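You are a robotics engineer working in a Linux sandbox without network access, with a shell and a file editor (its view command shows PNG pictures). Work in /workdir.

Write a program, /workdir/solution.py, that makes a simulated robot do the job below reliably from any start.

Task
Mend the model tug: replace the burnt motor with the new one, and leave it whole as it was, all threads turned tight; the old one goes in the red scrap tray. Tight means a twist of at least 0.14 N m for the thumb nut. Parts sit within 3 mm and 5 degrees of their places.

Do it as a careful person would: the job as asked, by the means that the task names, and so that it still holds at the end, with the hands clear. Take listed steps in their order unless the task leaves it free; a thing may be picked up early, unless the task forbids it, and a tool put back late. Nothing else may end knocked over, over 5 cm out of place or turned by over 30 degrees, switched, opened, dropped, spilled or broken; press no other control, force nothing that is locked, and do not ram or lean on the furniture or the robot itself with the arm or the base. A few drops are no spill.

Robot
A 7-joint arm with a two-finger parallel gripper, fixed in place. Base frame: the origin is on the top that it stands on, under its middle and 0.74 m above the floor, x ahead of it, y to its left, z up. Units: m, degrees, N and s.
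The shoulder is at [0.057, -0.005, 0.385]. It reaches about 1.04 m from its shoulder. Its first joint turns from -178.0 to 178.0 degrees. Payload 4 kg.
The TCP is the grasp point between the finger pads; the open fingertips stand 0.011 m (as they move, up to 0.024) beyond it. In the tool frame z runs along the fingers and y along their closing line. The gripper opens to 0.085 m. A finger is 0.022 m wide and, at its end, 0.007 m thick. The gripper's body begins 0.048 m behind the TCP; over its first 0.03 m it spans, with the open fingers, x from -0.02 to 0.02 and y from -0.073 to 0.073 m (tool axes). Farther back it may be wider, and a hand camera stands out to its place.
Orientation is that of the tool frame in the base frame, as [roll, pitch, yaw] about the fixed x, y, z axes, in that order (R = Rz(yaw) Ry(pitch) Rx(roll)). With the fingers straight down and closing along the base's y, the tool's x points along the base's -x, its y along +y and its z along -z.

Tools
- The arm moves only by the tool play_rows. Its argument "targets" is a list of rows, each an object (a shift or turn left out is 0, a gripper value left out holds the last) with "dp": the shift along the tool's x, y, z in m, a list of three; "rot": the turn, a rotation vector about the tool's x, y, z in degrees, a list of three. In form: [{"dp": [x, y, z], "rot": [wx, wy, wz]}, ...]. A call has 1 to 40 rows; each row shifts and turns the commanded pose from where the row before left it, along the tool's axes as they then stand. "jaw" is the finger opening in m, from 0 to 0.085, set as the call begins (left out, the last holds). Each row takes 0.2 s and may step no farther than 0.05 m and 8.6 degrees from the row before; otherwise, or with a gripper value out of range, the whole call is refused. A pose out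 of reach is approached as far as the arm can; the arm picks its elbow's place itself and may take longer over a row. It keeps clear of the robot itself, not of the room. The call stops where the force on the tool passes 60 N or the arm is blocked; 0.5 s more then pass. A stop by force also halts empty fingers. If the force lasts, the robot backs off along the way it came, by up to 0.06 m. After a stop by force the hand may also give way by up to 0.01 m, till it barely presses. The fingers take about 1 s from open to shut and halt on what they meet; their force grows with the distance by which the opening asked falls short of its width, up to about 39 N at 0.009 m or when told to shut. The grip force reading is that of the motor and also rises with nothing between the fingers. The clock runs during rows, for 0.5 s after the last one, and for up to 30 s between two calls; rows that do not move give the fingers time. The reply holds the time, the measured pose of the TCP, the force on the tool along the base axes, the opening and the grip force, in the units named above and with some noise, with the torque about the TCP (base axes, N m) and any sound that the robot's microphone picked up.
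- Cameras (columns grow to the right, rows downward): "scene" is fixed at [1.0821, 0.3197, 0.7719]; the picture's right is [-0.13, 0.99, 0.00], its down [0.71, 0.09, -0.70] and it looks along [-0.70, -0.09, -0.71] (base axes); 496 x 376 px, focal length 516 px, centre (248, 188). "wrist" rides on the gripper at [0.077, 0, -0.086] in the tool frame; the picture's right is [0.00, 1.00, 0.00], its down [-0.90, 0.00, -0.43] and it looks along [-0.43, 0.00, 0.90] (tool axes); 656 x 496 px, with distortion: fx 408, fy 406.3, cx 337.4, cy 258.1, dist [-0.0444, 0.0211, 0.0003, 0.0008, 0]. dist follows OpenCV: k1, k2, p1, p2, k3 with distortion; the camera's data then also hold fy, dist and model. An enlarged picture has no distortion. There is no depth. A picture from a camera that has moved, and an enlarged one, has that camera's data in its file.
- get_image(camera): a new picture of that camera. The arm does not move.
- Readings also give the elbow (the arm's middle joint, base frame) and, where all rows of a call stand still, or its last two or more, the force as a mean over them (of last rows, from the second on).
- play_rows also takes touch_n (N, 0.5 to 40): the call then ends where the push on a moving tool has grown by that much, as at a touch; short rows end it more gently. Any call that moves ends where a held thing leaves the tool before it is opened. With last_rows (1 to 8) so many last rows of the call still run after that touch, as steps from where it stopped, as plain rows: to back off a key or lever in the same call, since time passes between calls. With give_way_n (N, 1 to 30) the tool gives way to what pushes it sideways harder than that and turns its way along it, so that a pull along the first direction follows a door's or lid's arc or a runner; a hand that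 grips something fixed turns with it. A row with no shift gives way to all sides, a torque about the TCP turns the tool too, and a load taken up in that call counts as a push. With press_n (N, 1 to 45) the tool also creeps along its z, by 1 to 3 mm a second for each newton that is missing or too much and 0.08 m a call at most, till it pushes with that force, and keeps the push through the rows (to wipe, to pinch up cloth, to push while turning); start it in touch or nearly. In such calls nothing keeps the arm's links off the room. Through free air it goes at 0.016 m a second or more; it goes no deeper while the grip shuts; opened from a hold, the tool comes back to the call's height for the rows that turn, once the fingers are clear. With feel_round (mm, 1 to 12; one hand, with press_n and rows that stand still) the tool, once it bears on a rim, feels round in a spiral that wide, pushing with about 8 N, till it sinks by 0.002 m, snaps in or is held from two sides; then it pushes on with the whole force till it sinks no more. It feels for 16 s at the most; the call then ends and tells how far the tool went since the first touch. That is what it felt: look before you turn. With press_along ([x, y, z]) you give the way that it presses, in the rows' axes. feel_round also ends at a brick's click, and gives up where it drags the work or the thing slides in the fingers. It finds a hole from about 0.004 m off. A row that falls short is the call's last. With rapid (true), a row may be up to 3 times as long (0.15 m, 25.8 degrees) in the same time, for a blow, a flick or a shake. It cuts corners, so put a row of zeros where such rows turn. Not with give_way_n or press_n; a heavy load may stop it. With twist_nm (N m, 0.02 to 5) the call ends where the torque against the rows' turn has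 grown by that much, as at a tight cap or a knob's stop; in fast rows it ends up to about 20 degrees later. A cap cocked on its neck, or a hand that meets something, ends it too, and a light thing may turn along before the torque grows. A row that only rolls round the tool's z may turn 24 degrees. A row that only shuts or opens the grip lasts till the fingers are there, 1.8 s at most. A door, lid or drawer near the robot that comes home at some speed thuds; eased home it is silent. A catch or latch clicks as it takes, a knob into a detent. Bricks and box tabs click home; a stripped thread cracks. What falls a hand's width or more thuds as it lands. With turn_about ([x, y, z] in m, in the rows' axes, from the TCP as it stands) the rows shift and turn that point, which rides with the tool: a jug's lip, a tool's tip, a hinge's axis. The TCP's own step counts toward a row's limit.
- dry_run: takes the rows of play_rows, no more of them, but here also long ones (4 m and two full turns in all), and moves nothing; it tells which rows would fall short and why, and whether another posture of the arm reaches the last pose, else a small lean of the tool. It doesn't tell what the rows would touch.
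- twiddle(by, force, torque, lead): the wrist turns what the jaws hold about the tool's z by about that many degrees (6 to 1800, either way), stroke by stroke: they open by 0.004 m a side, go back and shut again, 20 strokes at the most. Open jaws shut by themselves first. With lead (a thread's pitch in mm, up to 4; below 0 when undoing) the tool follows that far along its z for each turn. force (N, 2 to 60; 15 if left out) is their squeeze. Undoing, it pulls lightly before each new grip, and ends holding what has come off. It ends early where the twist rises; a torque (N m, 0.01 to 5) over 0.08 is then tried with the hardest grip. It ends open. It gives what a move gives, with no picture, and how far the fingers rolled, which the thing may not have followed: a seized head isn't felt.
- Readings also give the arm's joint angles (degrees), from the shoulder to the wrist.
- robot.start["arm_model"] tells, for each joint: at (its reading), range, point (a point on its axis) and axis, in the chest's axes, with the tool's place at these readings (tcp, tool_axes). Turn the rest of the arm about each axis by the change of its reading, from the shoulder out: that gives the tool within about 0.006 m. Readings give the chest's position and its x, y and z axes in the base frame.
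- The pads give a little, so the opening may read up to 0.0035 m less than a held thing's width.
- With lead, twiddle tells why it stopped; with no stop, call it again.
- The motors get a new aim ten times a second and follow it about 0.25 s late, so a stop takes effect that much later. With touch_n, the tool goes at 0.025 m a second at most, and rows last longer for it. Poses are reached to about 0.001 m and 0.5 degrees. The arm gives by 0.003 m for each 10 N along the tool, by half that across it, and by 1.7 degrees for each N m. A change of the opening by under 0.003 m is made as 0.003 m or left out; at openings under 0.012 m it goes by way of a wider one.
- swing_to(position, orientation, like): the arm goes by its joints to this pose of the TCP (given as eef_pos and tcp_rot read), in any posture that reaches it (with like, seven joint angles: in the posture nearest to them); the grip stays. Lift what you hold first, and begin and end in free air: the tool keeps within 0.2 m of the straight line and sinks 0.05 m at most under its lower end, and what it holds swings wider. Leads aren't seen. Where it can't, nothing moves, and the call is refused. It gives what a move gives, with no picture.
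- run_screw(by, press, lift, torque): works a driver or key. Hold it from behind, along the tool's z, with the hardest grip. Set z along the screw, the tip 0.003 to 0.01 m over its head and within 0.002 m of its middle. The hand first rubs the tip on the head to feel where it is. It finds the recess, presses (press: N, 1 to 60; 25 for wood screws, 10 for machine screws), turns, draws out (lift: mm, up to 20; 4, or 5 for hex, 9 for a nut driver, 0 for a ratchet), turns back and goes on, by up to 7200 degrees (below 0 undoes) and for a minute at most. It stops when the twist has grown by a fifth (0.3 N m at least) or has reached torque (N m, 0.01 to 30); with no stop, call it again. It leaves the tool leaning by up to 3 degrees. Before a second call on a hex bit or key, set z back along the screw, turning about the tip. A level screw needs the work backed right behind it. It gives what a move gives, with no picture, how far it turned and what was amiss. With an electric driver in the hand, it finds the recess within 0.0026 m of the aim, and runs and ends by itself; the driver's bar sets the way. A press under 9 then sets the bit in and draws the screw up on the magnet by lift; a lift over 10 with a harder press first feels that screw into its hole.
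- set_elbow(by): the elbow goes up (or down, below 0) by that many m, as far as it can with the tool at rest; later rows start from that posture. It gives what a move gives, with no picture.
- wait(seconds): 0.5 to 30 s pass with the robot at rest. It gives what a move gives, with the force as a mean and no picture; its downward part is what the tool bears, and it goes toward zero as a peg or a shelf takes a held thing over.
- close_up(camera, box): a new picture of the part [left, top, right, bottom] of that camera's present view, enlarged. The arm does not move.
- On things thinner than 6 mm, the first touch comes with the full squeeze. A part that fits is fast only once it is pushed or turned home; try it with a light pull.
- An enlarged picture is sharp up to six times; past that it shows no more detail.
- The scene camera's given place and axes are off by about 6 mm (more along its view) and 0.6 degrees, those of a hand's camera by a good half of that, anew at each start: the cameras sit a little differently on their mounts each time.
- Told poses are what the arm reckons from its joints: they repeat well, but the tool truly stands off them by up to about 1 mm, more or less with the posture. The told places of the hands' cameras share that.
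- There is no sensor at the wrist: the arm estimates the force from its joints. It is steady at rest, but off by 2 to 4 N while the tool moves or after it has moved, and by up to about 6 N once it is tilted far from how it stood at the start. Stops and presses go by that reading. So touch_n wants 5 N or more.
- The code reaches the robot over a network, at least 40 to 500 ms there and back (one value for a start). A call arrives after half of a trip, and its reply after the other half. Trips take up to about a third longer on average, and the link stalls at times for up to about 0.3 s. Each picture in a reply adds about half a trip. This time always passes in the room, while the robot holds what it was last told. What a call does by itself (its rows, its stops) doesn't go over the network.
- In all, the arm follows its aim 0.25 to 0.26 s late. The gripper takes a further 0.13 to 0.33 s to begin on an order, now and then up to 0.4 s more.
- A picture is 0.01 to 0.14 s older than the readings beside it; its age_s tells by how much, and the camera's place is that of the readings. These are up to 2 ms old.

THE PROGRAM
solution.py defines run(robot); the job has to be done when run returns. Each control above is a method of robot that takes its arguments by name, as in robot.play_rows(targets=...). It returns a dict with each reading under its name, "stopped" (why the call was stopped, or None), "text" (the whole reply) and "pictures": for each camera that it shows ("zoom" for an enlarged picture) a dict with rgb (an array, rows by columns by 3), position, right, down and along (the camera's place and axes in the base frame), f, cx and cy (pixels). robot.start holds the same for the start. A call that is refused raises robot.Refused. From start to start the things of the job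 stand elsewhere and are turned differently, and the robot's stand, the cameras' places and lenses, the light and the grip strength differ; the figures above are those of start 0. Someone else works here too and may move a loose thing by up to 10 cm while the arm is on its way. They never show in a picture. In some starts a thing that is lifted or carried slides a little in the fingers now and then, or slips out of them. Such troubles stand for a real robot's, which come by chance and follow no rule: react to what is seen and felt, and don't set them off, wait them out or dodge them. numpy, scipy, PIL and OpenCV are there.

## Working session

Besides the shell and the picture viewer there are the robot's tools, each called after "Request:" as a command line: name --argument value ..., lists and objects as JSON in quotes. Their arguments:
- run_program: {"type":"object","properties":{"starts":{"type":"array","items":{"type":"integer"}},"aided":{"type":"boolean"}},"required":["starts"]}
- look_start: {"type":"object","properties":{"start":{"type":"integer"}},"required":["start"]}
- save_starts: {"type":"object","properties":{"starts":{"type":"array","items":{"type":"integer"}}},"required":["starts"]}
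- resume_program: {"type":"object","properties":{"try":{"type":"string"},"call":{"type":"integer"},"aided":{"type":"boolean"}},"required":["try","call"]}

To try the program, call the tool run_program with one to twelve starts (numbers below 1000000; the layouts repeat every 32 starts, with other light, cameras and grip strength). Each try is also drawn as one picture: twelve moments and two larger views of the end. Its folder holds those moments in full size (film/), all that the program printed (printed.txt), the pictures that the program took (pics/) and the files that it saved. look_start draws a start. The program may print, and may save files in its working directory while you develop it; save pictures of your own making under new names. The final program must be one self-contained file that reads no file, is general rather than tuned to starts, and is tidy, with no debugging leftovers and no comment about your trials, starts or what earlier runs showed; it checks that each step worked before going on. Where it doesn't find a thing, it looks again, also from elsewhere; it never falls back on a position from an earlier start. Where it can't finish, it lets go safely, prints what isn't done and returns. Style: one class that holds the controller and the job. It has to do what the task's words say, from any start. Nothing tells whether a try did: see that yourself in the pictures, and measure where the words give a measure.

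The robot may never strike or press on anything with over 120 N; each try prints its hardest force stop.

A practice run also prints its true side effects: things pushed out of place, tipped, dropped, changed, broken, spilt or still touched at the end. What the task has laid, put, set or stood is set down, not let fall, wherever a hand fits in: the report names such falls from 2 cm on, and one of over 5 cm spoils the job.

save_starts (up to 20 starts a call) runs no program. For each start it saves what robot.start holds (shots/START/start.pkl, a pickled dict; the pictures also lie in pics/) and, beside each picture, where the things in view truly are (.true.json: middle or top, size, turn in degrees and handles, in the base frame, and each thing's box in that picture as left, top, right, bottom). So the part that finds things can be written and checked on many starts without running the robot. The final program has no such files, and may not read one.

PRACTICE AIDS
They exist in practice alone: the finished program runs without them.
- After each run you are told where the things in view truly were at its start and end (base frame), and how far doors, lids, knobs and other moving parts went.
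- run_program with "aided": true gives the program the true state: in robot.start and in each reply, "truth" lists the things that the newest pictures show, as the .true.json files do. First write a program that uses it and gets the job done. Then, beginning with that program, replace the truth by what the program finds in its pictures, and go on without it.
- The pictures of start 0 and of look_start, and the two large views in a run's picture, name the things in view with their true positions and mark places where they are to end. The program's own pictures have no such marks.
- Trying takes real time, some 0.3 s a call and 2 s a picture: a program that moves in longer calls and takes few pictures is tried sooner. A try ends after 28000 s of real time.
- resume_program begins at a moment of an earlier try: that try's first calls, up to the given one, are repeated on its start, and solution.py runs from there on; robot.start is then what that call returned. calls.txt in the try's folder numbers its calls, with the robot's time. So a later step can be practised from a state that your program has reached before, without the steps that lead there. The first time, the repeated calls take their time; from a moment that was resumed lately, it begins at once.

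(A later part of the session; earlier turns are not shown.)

```bash
cd /workdir && cat src/f_robot.py
```

```text
# ---------------------------------------------------------------- the robot and its job

SURE = 0.45
PITCH = 1.0 * MM
THREAD = 6.0 * MM
STROKE = 315
NUT_WIDTH, NUT_OPENING = 21 * MM, 33 * MM
# Heights over its seat (mm) at which a part is lined up; the last is just clear of what it goes onto.
STATIONS = {"deckhouse": (60, 13), "wheelhouse": (22, 12), "funnel": (23, 13), "clamp": (32, 22),
            "new motor": (25, 15), "fore nut": (18, 8), "aft nut": (18, 8)}
DECK_BERTHS = {"fore nut": pose(0.086, 0, 0.079), "aft nut": pose(-0.086, 0, 0.079)}


class TugMender:
    """Keeps track of where every thing is, moves the arm and does the job.

    InterruptedError tells of a mishap after which a step is tried again,
    RuntimeError of one that ends the job.
    """

    def __init__(self, robot):
        self.robot = robot
        self.world = {}
        self.missing = {}
        self.held, self.load, self.width = None, {}, 0.0
        self.mount, self.board = np.eye(4), None
        self.bare = np.zeros(CELLS.shape[:2], bool)
        self.fixtures = [(ROBOT_STAND, np.eye(4))]
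        self.shunned = []
        self.note(robot.start)
        self.aim = self.tool

    # ------------------------------------------------------------ the job

    def run(self):
        steps = [("find the tug, the tray and the new motor", self.survey),
                 ("take the deckhouse off", lambda: self.move_deckhouse("aside")),
                 ("take the fore nut off", lambda: self.bring("fore nut", "aside")),
                 ("take the aft nut off", lambda: self.bring("aft nut", "aside")),
                 ("take the clamp off", lambda: self.bring("clamp", "aside")),
                 ("lay the burnt motor in the tray", lambda: self.bring("burnt motor", "tray")),
                 ("put the new motor in", lambda: self.bring("new motor", "seat")),
                 ("put the clamp back", lambda: self.bring("clamp", "seat")),
                 ("screw the fore nut on", lambda: self.screw_on("fore nut")),
                 ("screw the aft nut on", lambda: self.screw_on("aft nut")),
                 ("tighten the nuts", self.tighten_nuts),
                 ("put the deckhouse back", lambda: self.move_deckhouse("seat"))]
        for index, (_, step) in enumerate(steps):
            try:
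                self.insist(step, 4)
            except (RuntimeError, self.robot.Refused) as reason:
                print(f"Stopped: {reason}. Not done:", "; ".join(words for words, _ in steps[index:]))
                break
        else:
            print("The tug is mended.")
        self.stand_clear()

    def insist(self, step, times):
        """Tries a step till it passes without a mishap."""
        for _ in range(times):
            try:
                self.find_missing()
                return step()
            except InterruptedError as mishap:
                print(f"Trying again: {mishap}.")
        raise RuntimeError("the same step failed too often")

    def survey(self):
        """Finds the tug, sets the hand camera right by it and finds the tray and the new motor."""
        scene, tug = self.spot_tug()
        self.board = tug
        self.world = {"hull": tug}
        for name, (parent, seat) in SEATS.items():
            if name != "new motor":
                self.world[name] = self.world[parent] @ seat
        self.travel(tug @ pose(z=0.32, roll=180), 0.085)
        views = [self.look()]
        score, closer = find_tug(views[0])
        if score < 0.6:
            raise InterruptedError("the tug is not where it seemed to be")
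        for yaw in (-80, 80, 0):
            self.travel(closer @ pose(z=0.215, roll=180, yaw=yaw))
            views.append(self.look())
        mount, exact, misfit = calibrate(views, closer)
        if misfit > 1.2:
            raise InterruptedError("the views of the tug don't agree")
        self.mount, self.board = mount, exact
        self.relocate("hull", exact)
        self.fixtures += [(BOARD, exact), (SURROUNDINGS, exact)]
        self.bare = np.any([mat_in_view(view, carry(exact, CELLS)) for view in views], 0)
        scene.at = exact @ inverse(tug) @ scene.at
        for name in ("tray", "new motor"):
            at = best(guess for view in (scene, views[0]) for guess in self.sightings([view], name, (BOARD, exact)))[1]
            self.missing[name] = (exact if at is None else at, {})

    def spot_tug(self):
        """A view from afar and the tug's pose in it; the arm swings aside to give other views."""
        for swing in (0, 50, -100, 150, -200):
            if swing:
                self.travel(shifted(pose(yaw=swing) @ shifted(self.aim, -SHOULDER), SHOULDER))
            for camera in ("scene", "wrist"):
                view = self.look(camera)
                score, tug = find_tug(view)
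                if score > 0.6:
                    return view, tug
        raise RuntimeError("the tug is nowhere to be seen")

    def move_deckhouse(self, where):
        self.bring("deckhouse", where)
        for name in ("wheelhouse", "funnel"):
            self.bring(name, "seat")

    def stand_clear(self):
        """Sets down what is held and lifts the open hand away."""
        try:
            if self.held:
                self.put(self.held, *self.plan(self.held, "mat")[1:])
        except (InterruptedError, RuntimeError, self.robot.Refused) as mishap:
            print(f"Setting down on the spot: {mishap}.")
        try:
            if self.held:
                self.lower(MAT_TOP, (8,))
                self.let_go(self.width + 0.012)
            self.move([at_height(self.aim, max(0.26, self.aim[2, 3]))])
        except (InterruptedError, self.robot.Refused) as mishap:
            print(f"The hand may not be clear: {mishap}.")

    # ------------------------------------------------------------ bringing things to their places

    def bring(self, name, where):
        """Gets a thing to its seat, into the tray or aside, by way of other grips where need be."""
        failures = 0
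        for _ in range(14):
            try:
                if not self.held:
                    self.find_missing()
                    if self.is_at(name, where):
                        return
                    if self.on_stud(name):
                        self.unscrew(name)
                stuck = self.held and (self.missing or failures > 1)
                grip, parent, place = self.plan(name, *(["mat"] if stuck else [where, "mat"]))
                if not self.held:
                    self.pick(name, grip)
                self.put(name, parent, place)
                failures = 0
            except InterruptedError as mishap:
                failures = failures + 1 if self.held else 0
                print(f"Trying again: {mishap}.")
        raise RuntimeError(f"the {name} would not go to its place")

    def is_at(self, name, where):
        at = self.world[name]
        if where == "tray":
            inside = carry(inverse(self.world["tray"]) @ at, PARTS[name].form.outer)
            return (abs(inside[:, :2]) < (0.058, 0.043)).all() and inside[:, 2].min() < TRAY_FLOOR + 0.004
        if where == "aside":
            berthed = name in DECK_BERTHS and distance(at, self.world["hull"] @ DECK_BERTHS[name]) < 0.012
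            return tipped(name, at) < 3 and (berthed or height_range(name, at)[0] < MAT_TOP + 0.002)
        if name in STUDS:
            return self.on_stud(name)
        off, angle = mismatch(name, at, self.seat_of(name))
        return off < 2.2 * MM and angle < 3.5

    def on_stud(self, name):
        if name not in STUDS:
            return False
        at = inverse(self.seat_of(name)) @ self.world[name]
        return np.linalg.norm(at[:2, 3]) < 3 * MM and abs(at[2, 3] - THREAD / 2) < THREAD and lean(at) < 15

    def seat_of(self, name):
        parent, seat = SEATS[name]
        return self.world[parent] @ seat

    def places(self, name, where):
        """Where a thing may be put: (cost, the thing that it is put on or None, pose on that)."""
        thing = PARTS[name]
        if where == "seat":
            parent, seat = SEATS[name]
            return [(0, parent, raised(seat, THREAD * (name in STUDS)) @ twin) for twin in thing.twins]
        if where == "tray":
            return [(abs(x) + tipped(name, way) / 2, "tray", resting(thing.form, shifted(way, (x * MM, 0, 0)), TRAY_FLOOR))
                    for way in ways_to_lie(name) for x in (0, -15, 15) if abs(way[2, 0]) < 0.5]
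        if where == "aside" and name in DECK_BERTHS and self.things()[name][2, 3] > DECK_TOP:
            return [(0, "hull", DECK_BERTHS[name] @ twin) for twin in thing.twins]
        others = {other: at for other, at in self.world.items() if other not in self.group(name)}
        return [(cost, None, at) for cost, at in free_spots(name, self.things()[name], others, self.board, self.bare)]

    def plan(self, name, *choices):
        """The easiest grip and place for which the hand has room and reach, for the first choice that has one."""
        at = self.things()[name]
        grips = ([SimpleNamespace(at=inverse(self.load[name]), width=self.width, cost=0)] if self.held
                 else grips_for(name, at))
        tools, widths = np.array([grip.at for grip in grips]), np.array([grip.width for grip in grips])
        effort = np.array([grip.cost + self.aversion(at @ grip.at) for grip in grips]) + strain(at @ tools, 62)
        pick_opening = cache(lambda index: self.opening_for(name, at, grips[index], 0))
        for where in choices:
            places = self.places(name, where)
            if not places:
                continue
            poses = np.array([self.placed(parent, place) for _, parent, place in places])
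            ends = poses[:, None] @ tools
            floors = np.array([height_range(name, place)[0] for place in poses])
            drops = np.maximum(floors[:, None] + 1.2 * MM - lowest_tip(ends, widths), 0)
            costs = (np.array([place[0] for place in places])[:, None] + effort + 4000 * drops
                     + strain(ends, 30 if where == "seat" else 62) + 0.1 * abs(last_joint(ends) - last_joint(at @ tools)))
            costs[drops > (0.002 if where == "seat" else 0.006)] = np.inf
            looks, trials = 0, 0
            for flat in np.argsort(costs, None)[:np.isfinite(costs).sum()]:
                goal, index = divmod(flat, len(grips))
                if not self.held and not pick_opening(index):
                    continue
                looks += 1
                if self.opening_for(name, poses[goal], grips[index], drops[goal, index]) and (
                        where == "seat" or self.fits(name, poses[goal])):
                    trials += 1
                    if self.reaches([ends[goal, index]] if self.held else [at @ tools[index], ends[goal, index]]):
                        return grips[index], *places[goal][1:]
                if looks > 600 or trials > 15:
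                    break
        raise RuntimeError(f"there is no way to move the {name}")

    def placed(self, parent, place):
        return self.world[parent] @ place if parent else place

    def aversion(self, tool):
        """Extra cost of a grip like one that has failed."""
        return sum(15 for other in self.shunned if distance(tool, other) < 0.01 and turn_between(tool, other) < 20)

    def opening_for(self, name, at, grip, drop):
        """How far the hand can open round a thing at a pose and still get in and out; 0 if it can't."""
        moved = {other: at @ place for other, place in self.group(name).items()}
        others = {other: place for other, place in self.world.items() if other not in moved}
        tool = raised(at @ grip.at, drop)
        if self.has_room([(hand_shapes(round(grip.width / MM))[1], tool)], others, MM):
            for opening in np.minimum(grip.width + np.array([0.016, 0.008]), 0.085):
                hand = hand_shapes(round(opening / MM))[1]
                if self.has_room([(hand, raised(tool, up * MM)) for up in (0, 10, 25, 45, 70)], others | moved, MM):
                    return opening
        return 0.0

    def fits(self, name, at):
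        others = {other: place for other, place in self.world.items() if other not in self.group(name)}
        return self.has_room([(PARTS[name].form, raised(at, 3 * MM))], others, 2 * MM)

    def has_room(self, shapes, things, margin):
        obstacles = [(PARTS[name].form, at) for name, at in things.items()] + self.fixtures
        return all(gap(*placed, *obstacle, margin) >= margin for placed in shapes for obstacle in obstacles)

    def reaches(self, tools):
        """Asks the arm whether it gets to some poses in turn, each from above."""
        path, joint = [self.aim], self.joint
        for tool in tools:
            path += between(path[-1], raised(tool, 0.08), joint, 6) + [tool, raised(tool, 0.08)]
            joint = last_joint(tool)
        try:
            return "would fall short" not in self.robot.dry_run(targets=rows_along(self.aim, path[1:], 1.0, 170))
        except self.robot.Refused:
            return False

    def pick(self, name, grip):
        """Grips a thing and draws it out of where it sits."""
        planned = self.world[name] @ grip.at
        opening = self.opening_for(name, self.world[name], grip, 0)
        top = max(height_range(other, self.world[other])[1] for other in self.group(name))
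        hover = max(0.035, top + 0.015 - lowest_tip(planned, grip.width))
        self.travel(raised(planned, hover), opening)
        view = self.look()
        if name in self.riders("hull"):
            self.follow("hull", view)
        self.follow(name, view)
        tool = self.world[name] @ grip.at
        if distance(tool, planned) > 4 * MM or turn_between(tool, planned) > 6:
            raise InterruptedError(f"the {name} has moved")
        self.shunned.append(tool)
        self.align(raised(tool, hover))
        if self.lower(tool[2, 3], (10, 10)) > 1.5 * MM:
            self.lose(name)
            raise InterruptedError(f"the fingers met something beside the {name}")
        self.align(tool)
        self.set_jaw(0.0)
        if abs(self.opening - grip.width) > 2.5 * MM:
            self.set_jaw(opening)
            self.lose(name)
            raise InterruptedError(f"the fingers did not close on the {name}")
        score, at = track(self.look(), name, self.world[name], self.world)
        if score > SURE:
            self.relocate(name, at)
        self.take_up(name)
        if self.lift(0.015, 14):
            self.lower(tool[2, 3], (14,))
            self.let_go(opening)
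            raise InterruptedError(f"the {name} does not come up")
        self.shunned.pop()

    def put(self, name, parent, place):
        """Lines the held thing up, sets it down by feel, lets go and sees where it stands."""
        seated = parent == SEATS[name][0] and distance(place, SEATS[name][1]) < 0.01
        stations = np.multiply(STATIONS[name] if seated else (25,), MM)
< truncated lines 303-346 >
...me)[:3, 3]
        return pose(x, y, z + height - 2 * MM + tip_reach(NUT_WIDTH), roll=180, yaw=yaw)

    def see_nut(self, name):
        """Measures the hull anew, and how far up its stud a nut stands."""
        view = self.look()
        self.follow("hull", view)
        score, at = best(refit([view], name, raised(self.seat_of(name), z * MM), self.world, (0.2, 0.2, 2, 0, 0, 0))
                         for z in (0, 2, 4, 6))
        if score < SURE:
            self.lose(name)
            raise InterruptedError(f"the {name} is not on its stud")
        self.world[name] = at
        return at[2, 3] - self.seat_of(name)[2, 3]

    def straddle_nut(self, name, joint):
        """Brings the open fingers down round a nut, with the last joint at an angle."""
        yaw = bearing(self.seat_of(name)[:3, 3] - SHOULDER) + joint
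        self.travel(self.over_nut(name, 0.035, yaw), NUT_OPENING)
        height = self.see_nut(name)
        self.align(self.over_nut(name, 0.035, yaw), 1)
        if self.lower(self.over_nut(name, height, yaw)[2, 3], (10, 10)) > 2 * MM:
            raise InterruptedError(f"the fingers met something beside the {name}")
        return height

    def grip_nut(self, name, height, joint, press):
        """Winds the open hand to an angle of the last joint, shuts it on a nut and bears down with press (N).

        Returns the nut's height, as reckoned from the turns so far unless the picture tells otherwise.
        """
        self.roll(self.joint - joint)
        seen = self.see_nut(name)
        height = np.clip(height, seen - 0.7 * MM, seen + 0.7 * MM)
        self.align(self.over_nut(name, height, twist(self.aim)), 2)
        self.set_jaw(0.0)
        if abs(self.opening - NUT_WIDTH) > 2.5 * MM:
            self.set_jaw(NUT_OPENING)
            raise InterruptedError(f"the fingers did not close on the {name}")
        if press:
            self.move([raised(self.aim, -0.3 * MM * press)])
        return height

    def release_nut(self, press):
        if press:
            self.move([raised(self.aim, 0.3 * MM * press)], jaw=NUT_OPENING)
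        self.set_jaw(NUT_OPENING)

    def unscrew(self, name):
        """Turns a nut off its stud and ends holding it."""
        self.straddle_nut(name, -STROKE / 2)
        height = 0.0
        for _ in range(14):
            press = 10 if height < 0.5 * MM else 0
            height = self.grip_nut(name, height, -STROKE / 2, press) + STROKE / 360 * PITCH
            self.roll(-STROKE, PITCH)
            self.world[name] = raised(self.seat_of(name), min(height, THREAD))
            if height > THREAD + 0.1 * MM:
                level = self.tool[2, 3]
                self.take_up(name)
                if not self.lift(0.008, 7):
                    return
                self.lower(level, (10,))
                self.let_go(NUT_OPENING)
            self.release_nut(press)
        raise RuntimeError(f"the {name} does not come off")

    def screw_on(self, name):
        """Sets a nut on its stud and runs it down till it is nearly home."""
        self.bring(name, "seat")
        height = self.straddle_nut(name, STROKE / 2)
        height = THREAD if height > THREAD - MM else height
        for _ in range(11):
            if height < 0.5 * MM:
                return
            height = self.grip_nut(name, height, STROKE / 2, 5)
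            angle = np.clip(45 * ((height - 0.3 * MM) / PITCH * 8 // 1), 0, STROKE)
            self.roll(angle, PITCH, twist_nm=0.3)
            height -= (STROKE / 2 - self.joint) / 360 * PITCH
            self.release_nut(5)
        self.bring(name, "aside")
        raise InterruptedError(f"the {name} does not take the thread")

    def tighten_nuts(self):
        """Tightens the nuts by turns till one is found tight already, since the clamp rocks on the motor."""
        for visit, name in enumerate(["aft nut", "fore nut"] * 4):
            if self.tighten(name) <= 60 and visit > 1:
                return
        raise RuntimeError("the nuts don't stay tight")

    def tighten(self, name):
        """Turns a nut in small steps till it stands against twice the twist asked for; returns the angle."""
        height = self.straddle_nut(name, STROKE / 2)
        for stroke in range(3):
            self.grip_nut(name, height, STROKE / 2, 10)
            narrowest, before = self.opening, 0.0
            for angle in range(15, STROKE + 1, 15):
                self.roll(15, PITCH)
                prised, torque = self.opening - narrowest, self.reply["moment"][2]
                if prised > 0.7 * MM or torque > 0.3 and (before > 0.3 or prised > 0.3 * MM):
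                    self.release_nut(10)
                    return stroke * STROKE + angle
                narrowest, before = min(narrowest, self.opening), torque
            self.release_nut(10)
        raise RuntimeError(f"the {name} turns without getting tight")

    # ------------------------------------------------------------ knowing where things are

    def things(self):
        return self.world | {name: self.tool @ at for name, at in self.load.items()}

    def riders(self, name):
        """The things that move along with the hull or the deckhouse."""
        things = self.things()
        if name == "hull":
            aboard = {other: (inverse(things[name]) @ at)[:3, 3] for other, at in self.world.items()}
            return [other for other, (x, y, z) in aboard.items() if abs(x) < 0.14 and abs(y) < 0.05 and z > 0.06]
        return [other for other, (parent, seat) in SEATS.items()
                if parent == name and other in things and distance(things[other], things[name] @ seat) < 0.008]

    def group(self, name):
        """A thing and its riders, with their poses in its frame."""
        things = self.things()
        return {other: inverse(things[name]) @ things[other] for other in [name] + self.riders(name)}

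    def relocate(self, name, at):
        self.world.update({other: at @ place for other, place in self.group(name).items()})

    def lose(self, name):
        group = self.group(name)
        self.missing[name] = (self.world[name], group)
        for other in group:
            del self.world[other]

    def look(self, camera="wrist"):
        view = develop(self.note(self.robot.get_image(camera=camera))["pictures"][camera], self.tool)
        if camera == "wrist":
            view.at = view.told @ self.mount
            view.hand = [(hand_shapes(round(self.opening / MM))[0], self.tool, 1.5 * MM)]
        return view

    def look_at(self, point, away, joint):
        """A view of a point from about so far away, with the last joint near an angle."""
        yaw = bearing(point - SHOULDER)
        tools = [pose(*point, 0, tilt, yaw) @ pose(roll=180, yaw=wrap(joint + more)) @ pose(z=-away - back)
                 for tilt, more, back in product(range(-30, 31, 10), range(-120, 121, 30), (0, 0.04, 0.08))]
        costs = [strain(tool, 35) + 0.4 * abs(wrap(last_joint(tool) - joint)) + 500 * np.linalg.norm(tool[:3, 3] - point)
                 + 40 * any(hidden(point[None], carry(tool, HAND_CAMERA), *placed)[0]
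                            for placed in blockers(self.world, None)) for tool in tools]
        for index in np.argsort(costs)[:40]:
            if self.has_room([(hand_shapes(85)[1], tools[index])], self.world, 0.015) and self.reaches([tools[index]]):
                self.travel(tools[index], 0.085)
                break
        return self.look()

    def follow(self, name, view):
        """Measures anew a thing that should be about where it was."""
        score, at = track(view, name, self.world[name], self.things())
        if score < SURE:
            self.lose(name)
            raise InterruptedError(f"the {name} is not where it was")
        self.relocate(name, at)

    def follow_load(self, view):
        score, at = track_held(view, self.held, self.tool @ self.load[self.held], self.things())
        if score > SURE - 0.05:
            self.load = {other: inverse(self.tool) @ at @ place for other, place in self.group(self.held).items()}
        return score > SURE - 0.05

    def find_missing(self):
        for _ in range(12):
            if not self.missing:
                return
            self.locate(next(iter(self.missing)))
        raise RuntimeError("things keep going astray")

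    def locate(self, name):
        """Seeks a thing where it last was, then all over the board, and makes sure of it from two sides."""
        last, group = self.missing[name]
        points = [at_height(last, min(last[2, 3], 0.05))[:3, 3]]
        points += [carry(self.board, np.array([x, y, 0.03])) for x in (0, -0.26, 0.26) for y in (-0.12, 0.08)]
        size = np.linalg.norm(PARTS[name].form.high)
        mistakes = []
        for joint, point in product((0, 130, -130), points):
            view = self.look_at(point, 0.2, joint)
            score, at = best(guess for guess in self.sightings([view], name, (BOARD, self.board))
                             if all(distance(guess[1], wrong) > 0.015 for wrong in mistakes))
            if score < SURE - 0.1:
                continue
            mistakes.append(at)
            views = [self.look_at(at[:3, 3], 0.06 + size, joint + turn) for turn in (50, -50)]
            area = PARTS[name].form, at
            score, at = best(self.sightings(views, name, area) + self.sightings(views[::-1], name, area))
            if score > SURE:
                del self.missing[name]
                self.world.update({other: at @ place for other, place in (group | {name: np.eye(4)}).items()})
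                return self.review(views, name)
        raise RuntimeError(f"the {name} is nowhere to be seen")

    def sightings(self, views, name, area):
        found = seek(views, name, self.world, area)
        if name in SEATS and SEATS[name][0] in self.world and self.seat_is_free(name):
            found.append(refit(views, name, self.seat_of(name), self.world, (1, 1, 0, 0, 0, 2)))
        return found

    def seat_is_free(self, name):
        return all(distance(at, self.seat_of(name)) > 0.004 for at in self.world.values())

    def review(self, views, found):
        """Checks the other things that some views should show."""
        for name in list(self.world):
            if name in self.world and name != found:
                view = max(views, key=lambda view: in_sight(view, name, self.world))
                if in_sight(view, name, self.world) > 0.5:
                    score, at = track(view, name, self.world[name], self.world)
                    if score < SURE - 0.05:
                        self.lose(name)
                    elif distance(at, self.world[name]) > 2 * MM:
                        self.relocate(name, at)

    # ------------------------------------------------------------ moving

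    def note(self, reply):
        if "eef_pos" in reply:
            self.reply = reply
            self.tool = pose(*reply["eef_pos"], *reply["tcp_rot"])
            self.opening, self.joint = reply["opening"], reply["joint angles"][6]
        return reply

    def play(self, rows, end, **options):
        """Plays rows that lead to a pose; tells whether a touch or twist that was watched for ended them."""
        for first in range(0, len(rows), 40):
            reply = self.note(self.robot.play_rows(targets=rows[first:first + 40], **options))
            stop = reply["stopped"]
            if stop:
                break
        astray = distance(self.tool, end) > 0.008 or turn_between(self.tool, end) > 5
        self.aim = self.tool if stop or astray else end
        if self.held and (self.opening < self.width - 0.004 or "left the tool" in (stop or "")):
            name = self.held
            self.let_go(self.width + 0.016)
            self.lose(name)
            self.note(self.robot.wait(seconds=1.5))
            raise InterruptedError(f"the {name} slipped out of the fingers")
        if stop and options.keys() & {"touch_n", "twist_nm"}:
            return True
        if stop or astray:
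            raise InterruptedError(stop or "the arm did not get there")
        return False

    def move(self, path, step=0.035, **options):
        return self.play(rows_along(self.aim, path, step, 8.0), path[-1], **options)

    def roll(self, angle, pitch=0.0, **options):
        """Turns the tool about its axis, following a thread of this pitch."""
        count, sink = int(abs(angle) / 24) + 1, pitch * angle / 360
        return self.play([{"dp": [0, 0, float(sink / count)], "rot": [0, 0, float(angle / count)]}] * count,
                         self.aim @ pose(z=sink, yaw=angle), **options)

    def set_jaw(self, opening):
        self.play([{}], self.aim, jaw=float(opening))

    def travel(self, target, opening=None):
        """Goes straight up, across no higher than it takes to clear everything, and straight down."""
        turn = abs(last_joint(target) - self.joint) + turn_between(self.aim, target) / 4
        way = between(self.aim, target, self.joint, int(max(distance(self.aim, target) / 0.03, turn / 15)) + 1)
        shapes = [(hand_shapes(round((opening or self.opening) / MM))[1], np.eye(4))]
        shapes += [(PARTS[name].form, at) for name, at in self.load.items()]
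        level = max(self.aim[2, 3], target[2, 3], 0.2 * bool(self.missing))
        for tool in way:
            while level < 0.36 and not self.has_room([(form, at_height(tool, level) @ at) for form, at in shapes],
                                                     self.world, 0.012):
                level += 0.005
        if level > self.aim[2, 3] + MM:
            self.move([at_height(self.aim, level)])
        self.move([at_height(tool, level) for tool in way], **({"jaw": float(opening)} if opening else {}))
        if level > target[2, 3] + MM:
            self.move([target])
        if opening and abs(self.opening - opening) > 0.003:
            self.set_jaw(opening)

    def align(self, target, times=3):
        """Steers by the measured pose till the tool stands at a target close by."""
        for _ in range(times):
            miss = target[:3, 3] - self.tool[:3, 3]
            if np.linalg.norm(miss * (1, 1, 0.5)) < 0.4 * MM and turn_between(target, self.tool) < 0.4:
                return
            self.move([self.aim @ inverse(self.tool) @ target], 0.01)

    def lower(self, level, forces, beyond=0.0):
        """Sinks by feel to a level, or a little beyond, pushing with each force in turn; returns what is left."""
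        for force in forces:
            left = self.tool[2, 3] - level
            if left < 1.2 * MM or not self.move([raised(self.aim, -left - beyond)], 0.003 if beyond else 0.005,
                                                touch_n=force):
                break
        return self.tool[2, 3] - level

    def lift(self, height, force):
        """Draws the held thing up; tells whether it is held back."""
        return self.move([raised(self.aim, height)], 0.003, touch_n=force)


def run(robot):
    TugMender(robot).run()
```

```bash
cd /workdir && cat src/e_planning.py src/d_things.py
```

```text
# ---------------------------------------------------------------- planning

SHOULDER = np.array([0.06, 0.0, 0.385])
WRIST_BEHIND_TCP = 0.3095
HAND_CAMERA = np.array([0.077, 0.0, -0.086])
ROBOT_STAND = shape([box(-125, 125, -130, 225, 0, 105), prism(circle(70, 60, 0, 8), 0, 450)], 15)
# The repair board that the tug stands on, the table, and the room to leave to the leaflet behind the board.
BOARD = shape([box(-380, 380, -210, 150, 0, 10)], 50)
SURROUNDINGS = shape([box(-900, 900, -900, 900, -50, 0),
                      prism([(160, 0), (420, 0), (420, 275), (352, 275)], -300, 360, at=ALONG_X)], 30)
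CELL = 0.01
CELLS = np.array([[(x * CELL, y * CELL, MAT_TOP) for x in range(-36, 37)] for y in range(-24, 25)])
TILTS = (0, 8, 16, 24, 32, 39, 45, 51, 58)


def twist(tools):
    """Heading of tools that point more or less down."""
    return np.degrees(np.arctan2(tools[..., 1, 0] + tools[..., 0, 1], tools[..., 0, 0] - tools[..., 1, 1]))


def wrist(tools):
    return tools[..., :3, 3] - WRIST_BEHIND_TCP * tools[..., :3, 2] - SHOULDER


def bearing(points):
    return np.degrees(np.arctan2(points[..., 1], points[..., 0]))


def last_joint(tools):
    """About the angle at which the arm's last joint stands for these tool poses."""
    return wrap(twist(tools) - bearing(wrist(tools)))


def strain(tools, steepest):
    """Cost of tool poses, in degrees of tilt; infinite where the arm can't get there."""
    tilt = np.degrees(np.arccos(np.clip(-tools[..., 2, 2], -1, 1)))
    reach, roll = np.linalg.norm(wrist(tools), axis=-1), abs(last_joint(tools))
    cost = (tilt + 0.1 * roll + np.maximum(roll - 150, 0)
            + 500 * (np.maximum(0.28 - reach, 0) + np.maximum(reach - 0.69, 0)))
    return np.where((tilt <= steepest) & (reach > 0.255) & (reach < 0.72), cost, np.inf)


def lowest_tip(tools, width):
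    """Height of the lowest corner of the fingertips."""
    return (tools[..., 2, 3] + tip_reach(width) * tools[..., 2, 2] - 0.011 * abs(tools[..., 2, 0])
            - (width / 2 + 0.0073) * abs(tools[..., 2, 1]))


def between(start, target, joint, count):
    """Poses on the way round the arm's foot to a target; the last joint, now at joint, stays in its range."""
    joint = joint + wrap(last_joint(start) - joint)
    turn = last_joint(target) - joint + wrap(bearing(wrist(target)) - bearing(wrist(start)))
    rest = Rotation.from_matrix((inverse(turned(start, turn)) @ target)[:3, :3]).as_rotvec()
    a, b = start[:3, 3] - SHOULDER, target[:3, 3] - SHOULDER
    swing = wrap(bearing(b) - bearing(a))
    way = []
    for share in np.arange(1, count + 1) / count:
        at = turned(start, turn * share) @ nudge(np.r_[0, 0, 0, rest * share])
        at[:3, 3] = SHOULDER + ((1 - share) * carry(pose(yaw=swing * share), a)
                                + share * carry(pose(yaw=swing * (share - 1)), b))
        way.append(at)
    return way


def rows_along(start, path, step, turn):
    """Rows that lead through some poses, in steps of at most so many metres and degrees."""
    rows = []
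    for target in path:
        change = inverse(start) @ target
        shift, spin = change[:3, 3], Rotation.from_matrix(change[:3, :3]).as_rotvec()
        count = int(max(np.linalg.norm(shift) / step, np.degrees(np.linalg.norm(spin)) / turn)) + 1
        rows += [{"dp": Rotation.from_rotvec(-spin * k / count).apply(shift / count).tolist(),
                  "rot": np.degrees(spin / count).tolist()} for k in range(count)]
        start = target
    return rows


def height_range(name, at):
    heights = carry(at, PARTS[name].form.outer)[:, 2]
    return heights.min(), heights.max()


def grips_for(name, at):
    """All ways to pinch a thing where it lies, each with the tool's pose in the thing's frame."""
    thing, floor, grips = PARTS[name], height_range(name, at)[0], []
    signs = (1,) if thing.twins is ROUND else (1, -1)
    for (axis, width, centre, bites, cost), twin, sign in product(thing.pinches, thing.twins, signs):
        across, middle = sign * (at @ twin)[:3, axis], carry(at @ twin, np.multiply(centre, MM))
        if abs(across[2]) > 0.75:
            continue
        down = unit(across * across[2] - (0, 0, 1))
        for bite, tilt, aside in product(bites, np.union1d(TILTS, np.negative(TILTS)), (0, 5)):
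            ahead = Rotation.from_rotvec(across * np.radians(tilt)).apply(down)
            side = np.cross(across, ahead)
            tool = np.eye(4)
            tool[:3] = np.c_[side, across, ahead, middle + ahead * (bite * MM - tip_reach(width * MM))
                             + side * aside * MM * np.sign(side[2])]
            spared = max(0.0, floor + 1.3 * MM - lowest_tip(tool, width * MM))
            left = bite + spared * ahead[2] / MM
            if left > -1 and (not aside or abs(tilt) > 30):
                grips.append(SimpleNamespace(at=inverse(at) @ raised(tool, spared), width=width * MM,
                                             cost=cost + 3 * (bites[0] - left) + aside))
    return grips


def mat_in_view(view, points):
    """Tells which points are seen to be bare mat."""
    pixels = project(view, points)
    inside = in_frame(view, pixels)
    u, v = np.round(pixels[inside]).astype(int).T
    inside[inside] = tint_likeness(view, view.rgb[v, u])[0] > 0.5
    return inside


def footprint(name, at, origin, size):
    """Mask of the board's cells that a thing covers; origin is the cell of the board's origin."""
    mask = np.zeros(size, np.uint8)
    cells = carry(at, PARTS[name].form.outer)[:, :2] / CELL + origin
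    return cv2.fillConvexPoly(mask, cv2.convexHull(np.round(cells).astype(np.int32)), 1)


def free_spots(name, at, world, board, bare):
    """Places on the bare mat for a thing, the right way up if may be, clear of all else: (cost, pose)."""
    def want_of_room(blocked, wanted):
        room = CELL * cv2.distanceTransform((blocked == 0).astype(np.uint8), cv2.DIST_L2, 5)
        return np.where(blocked, 1e6, 1000 * np.maximum(wanted - room, 0))

    crowding = want_of_room(~bare, 0.025) + sum(
        want_of_room(footprint(other, inverse(board) @ place, -CELLS[0, 0, :2] / CELL, bare.shape),
                     0.05 if other == "hull" else 0.065) for other, place in world.items())
    points = carry(board, CELLS)
    trouble = (100 * np.linalg.norm(points[..., :2] - at[:2, 3], axis=-1)
               + 500 * np.maximum(abs(np.linalg.norm((points - SHOULDER)[..., :2], axis=-1) - 0.48) - 0.15, 0))
    spots = []
    for way in ways_to_lie(name):
        costs = trouble + cv2.dilate(crowding, footprint(name, way, (9, 9), (19, 19)))
        for _ in range(2):
            cost, _, cell, _ = cv2.minMaxLoc(costs)
            cv2.circle(costs, cell, 8, 1e6, -1)
            if cost < 1e6:
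                place = resting(PARTS[name].form, board @ shifted(way, CELLS[cell[1], cell[0]]), MAT_TOP)
                askance = abs(wrap(bearing(place[:3, 0]) - bearing(place[:3, 3] - SHOULDER)))
                spots.append((cost + 3 * tipped(name, way) + 0.12 * askance * (PARTS[name].twins is not ROUND), place))
    return spots


# ---------------------------------------------------------------- finding things

ON_LEVEL = (5, 5, 0, 0, 0, 8)
ASKEW = (5, 5, 4, 8, 8, 8)
BETWEEN_PADS = (5, 1, 5, 1, 8, 1)
WIDE = (3, 2, 1.5, 1, 0.7, 0.4)
LEVELS = (MAT_TOP, 0.0, TRAY_FLOOR, DECK_TOP, 0.075, 0.095, 0.103, 0.109)


def blockers(world, name):
    return [(PARTS[other].form, at, 0.5 * MM) for other, at in world.items() if other != name]


@cache
def ways_to_lie(name):
    thing, ways = PARTS[name], []
    for rest, yaw in product(thing.rests, range(0, 360, 15)):
        way = pose(yaw=yaw) @ rest
        if all(abs(way @ twin - other).max() > 0.05 for other in ways for twin in thing.twins):
            ways.append(way)
    return ways


def tipped(name, at):
    """Angle by which a thing is off standing the right way up."""
    return min(lean(at @ twin) for twin in PARTS[name].twins)


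def mismatch(name, at, place):
    """Distance and angle between a thing and a place, whichever twin of it suits best."""
    if PARTS[name].twins is ROUND:
        return distance(at, place), lean(inverse(place) @ at)
    return distance(at, place), min(turn_between(at @ twin, place) for twin in PARTS[name].twins)


def laid_flat(name, at):
    """The nearest pose in which a thing lies on one of its faces, and the angle to it."""
    thing = PARTS[name]
    ups = [at[:3, :3] @ twin[:3, :3] @ rest[2, :3] for rest in thing.rests for twin in thing.twins]
    up = max(ups, key=lambda axis: axis[2])
    angle = np.arccos(min(1.0, up[2]))
    flat = nudge(np.r_[0, 0, 0, unit(np.cross(up, (0, 0, 1))) * angle]) @ at
    flat[:3, 3] = at[:3, 3]
    return flat, np.degrees(angle)


def borne(world, name, point, level, radius):
    """Tells whether there is something to stand on at this level, within a radius of a point."""
    shapes = [(form, at) for form, at, _ in blockers(world, name)]
    if level <= MAT_TOP:
        return all(clearance(np.array([[*point[:2], level + 4 * MM]]), *placed)[0] > 0 for placed in shapes)
    below = np.c_[np.r_[[point[:2]], circle(radius, *point[:2], 8)], np.full(9, level - MM)]
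    return any(clearance(below, *placed).min() < 0.3 * MM for placed in shapes)


def refit(views, name, at, world, slack, sizes=(2, 1.2, 0.7, 0.4), axes=np.eye(4)):
    """Fits a thing from a guess at its pose, seeking edges within sizes (mm): (likeness, pose)."""
    form, others = PARTS[name].form, blockers(world, name)
    scale = MM * views[0].focal[0] / distance(views[0].at, at)
    fitted = fit(views, form, at, others, slack, [max(2, round(size * scale)) for size in sizes], axes)
    if PARTS[name].twins is ROUND:
        spin = inverse(fitted) @ at
        fitted = fitted @ pose(yaw=np.degrees(np.arctan2(spin[1, 0] - spin[0, 1], spin[0, 0] + spin[1, 1])))
    marks = np.array([likeness(view, form, fitted, others) for view in views])
    return marks[:, 0] @ marks[:, 1] / max(marks[:, 1].sum(), 0.2), fitted


def in_sight(view, name, world):
    """What share of a thing a view should show."""
    return likeness(view, PARTS[name].form, world[name], blockers(world, name))[1]


def settle(views, name, at, world):
    """Fits a thing askew, and flat on each level that may bear it; the best: (likeness, pose)."""
    form = PARTS[name].form
    score, free = refit(views, name, at, world, ASKEW, WIDE)
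    propped = any(gap(form, free, other, other_at, 4 * MM) < 4 * MM for other, other_at, _ in blockers(world, name))
    found = [(score - (0.07 if propped else 0.2), free)]
    flat, angle = laid_flat(name, free)
    ray = flat[:3, 3] - views[0].at[:3, 3]
    for level in LEVELS:
        drop = resting(form, flat, level)[2, 3] - flat[2, 3]
        if angle < 15 and abs(drop) < 8 * MM and borne(world, name, flat[:3, 3], level, 0.3 * max(form.high)):
            score, placed = refit(views, name, shifted(flat, ray * drop / ray[2]), world, ON_LEVEL)
            found.append((score - 0.03 * (level == 0), placed))
    return best(found)


def track(view, name, at, world):
    """Fits a thing that should be about where it was: (likeness, pose)."""
    thing, others = PARTS[name], blockers(world, name)
    slid = best(sweep(view, thing.form, turned(at, yaw), others, 0.015)
                for yaw in ((0,) if thing.twins is ROUND else range(-12, 13, 3)))[1]
    found = [refit([view], name, start, world, ON_LEVEL, WIDE) for start in (at, slid)]
    if thing.pinches:
        score, other = settle([view], name, best(found)[1], world)
        found.append((score - 0.02, other))
    return best(found)


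def track_held(view, name, at, world):
    """Fits a thing between the pads, where it may have slid: (likeness, pose)."""
    stayed = refit([view], name, at, world, (0, 0.3, 0, 0, 0, 0.3), axes=view.tool)
    starts = [shifted(at, view.tool[:3, :3] @ (x * MM, 0, z * MM))
              for x, z in ((0, 0), (2.5, 2), (5, 5), (-2.5, -2), (-5, -4), (0, 8))]
    score, slid = best(refit([view], name, start, world, BETWEEN_PADS, WIDE, view.tool) for start in starts)
    return best([stayed, (score - 0.03, slid)])


def seek(views, name, world, area):
    """Looks for a thing lying any way on any level, mostly on a placed shape: all (likeness, pose)."""
    view, thing, others = views[0], PARTS[name], blockers(world, name)
    span = np.sort(thing.form.high - thing.form.low)
    size = span[1] * view.focal[0] / view.at[2, 3]
    alike = [other for other in others if list(TINTS).index(thing.cue) in other[0].tints]
    allowed = np.where(cover(view, [(*area, 0)]), 1.0, 0.4) * np.where(cover(view, alike), 0.6, 1.0)
    allowed[cover(view, view.hand)] = 0
    guesses = []
    for pixel, level in product(patches(view, thing.cue, size, 7, allowed.astype(np.float32)),
                                (MAT_TOP, DECK_TOP, 0.1) if thing.pinches else (MAT_TOP,)):
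        if borne(world, name, on_level(view, pixel, level + span[0] / 2), level, span[1] / 2):
            for way in ways_to_lie(name):
                lying = resting(thing.form, way, level)
                start = shifted(lying, on_level(view, pixel, level + span[0] / 2) * (1, 1, 0))
                worth, at = sweep(view, thing.form, start, others, 0.5 * span[2] + 0.004, max(2.0, size / 20))
                guesses.append((worth - 0.02 * (tipped(name, at) > 45), at))
    found, tried = [], []
    for worth, at in sorted(guesses, key=lambda guess: -guess[0]):
        if len(tried) < 12 and worth > 0.4 and all(
                distance(at, other) > 0.008 or turn_between(at, other) > 20 for other in tried):
            tried.append(at)
            at = refit([view], name, at, world, (5, 5, 2, 0, 0, 10), (4, 3, 2))[1]
            score, at = settle(views, name, at, world) if thing.pinches else track(view, name, at, world)
            found.append((score - 0.04 * (tipped(name, at) > 45), at))
    return found
```

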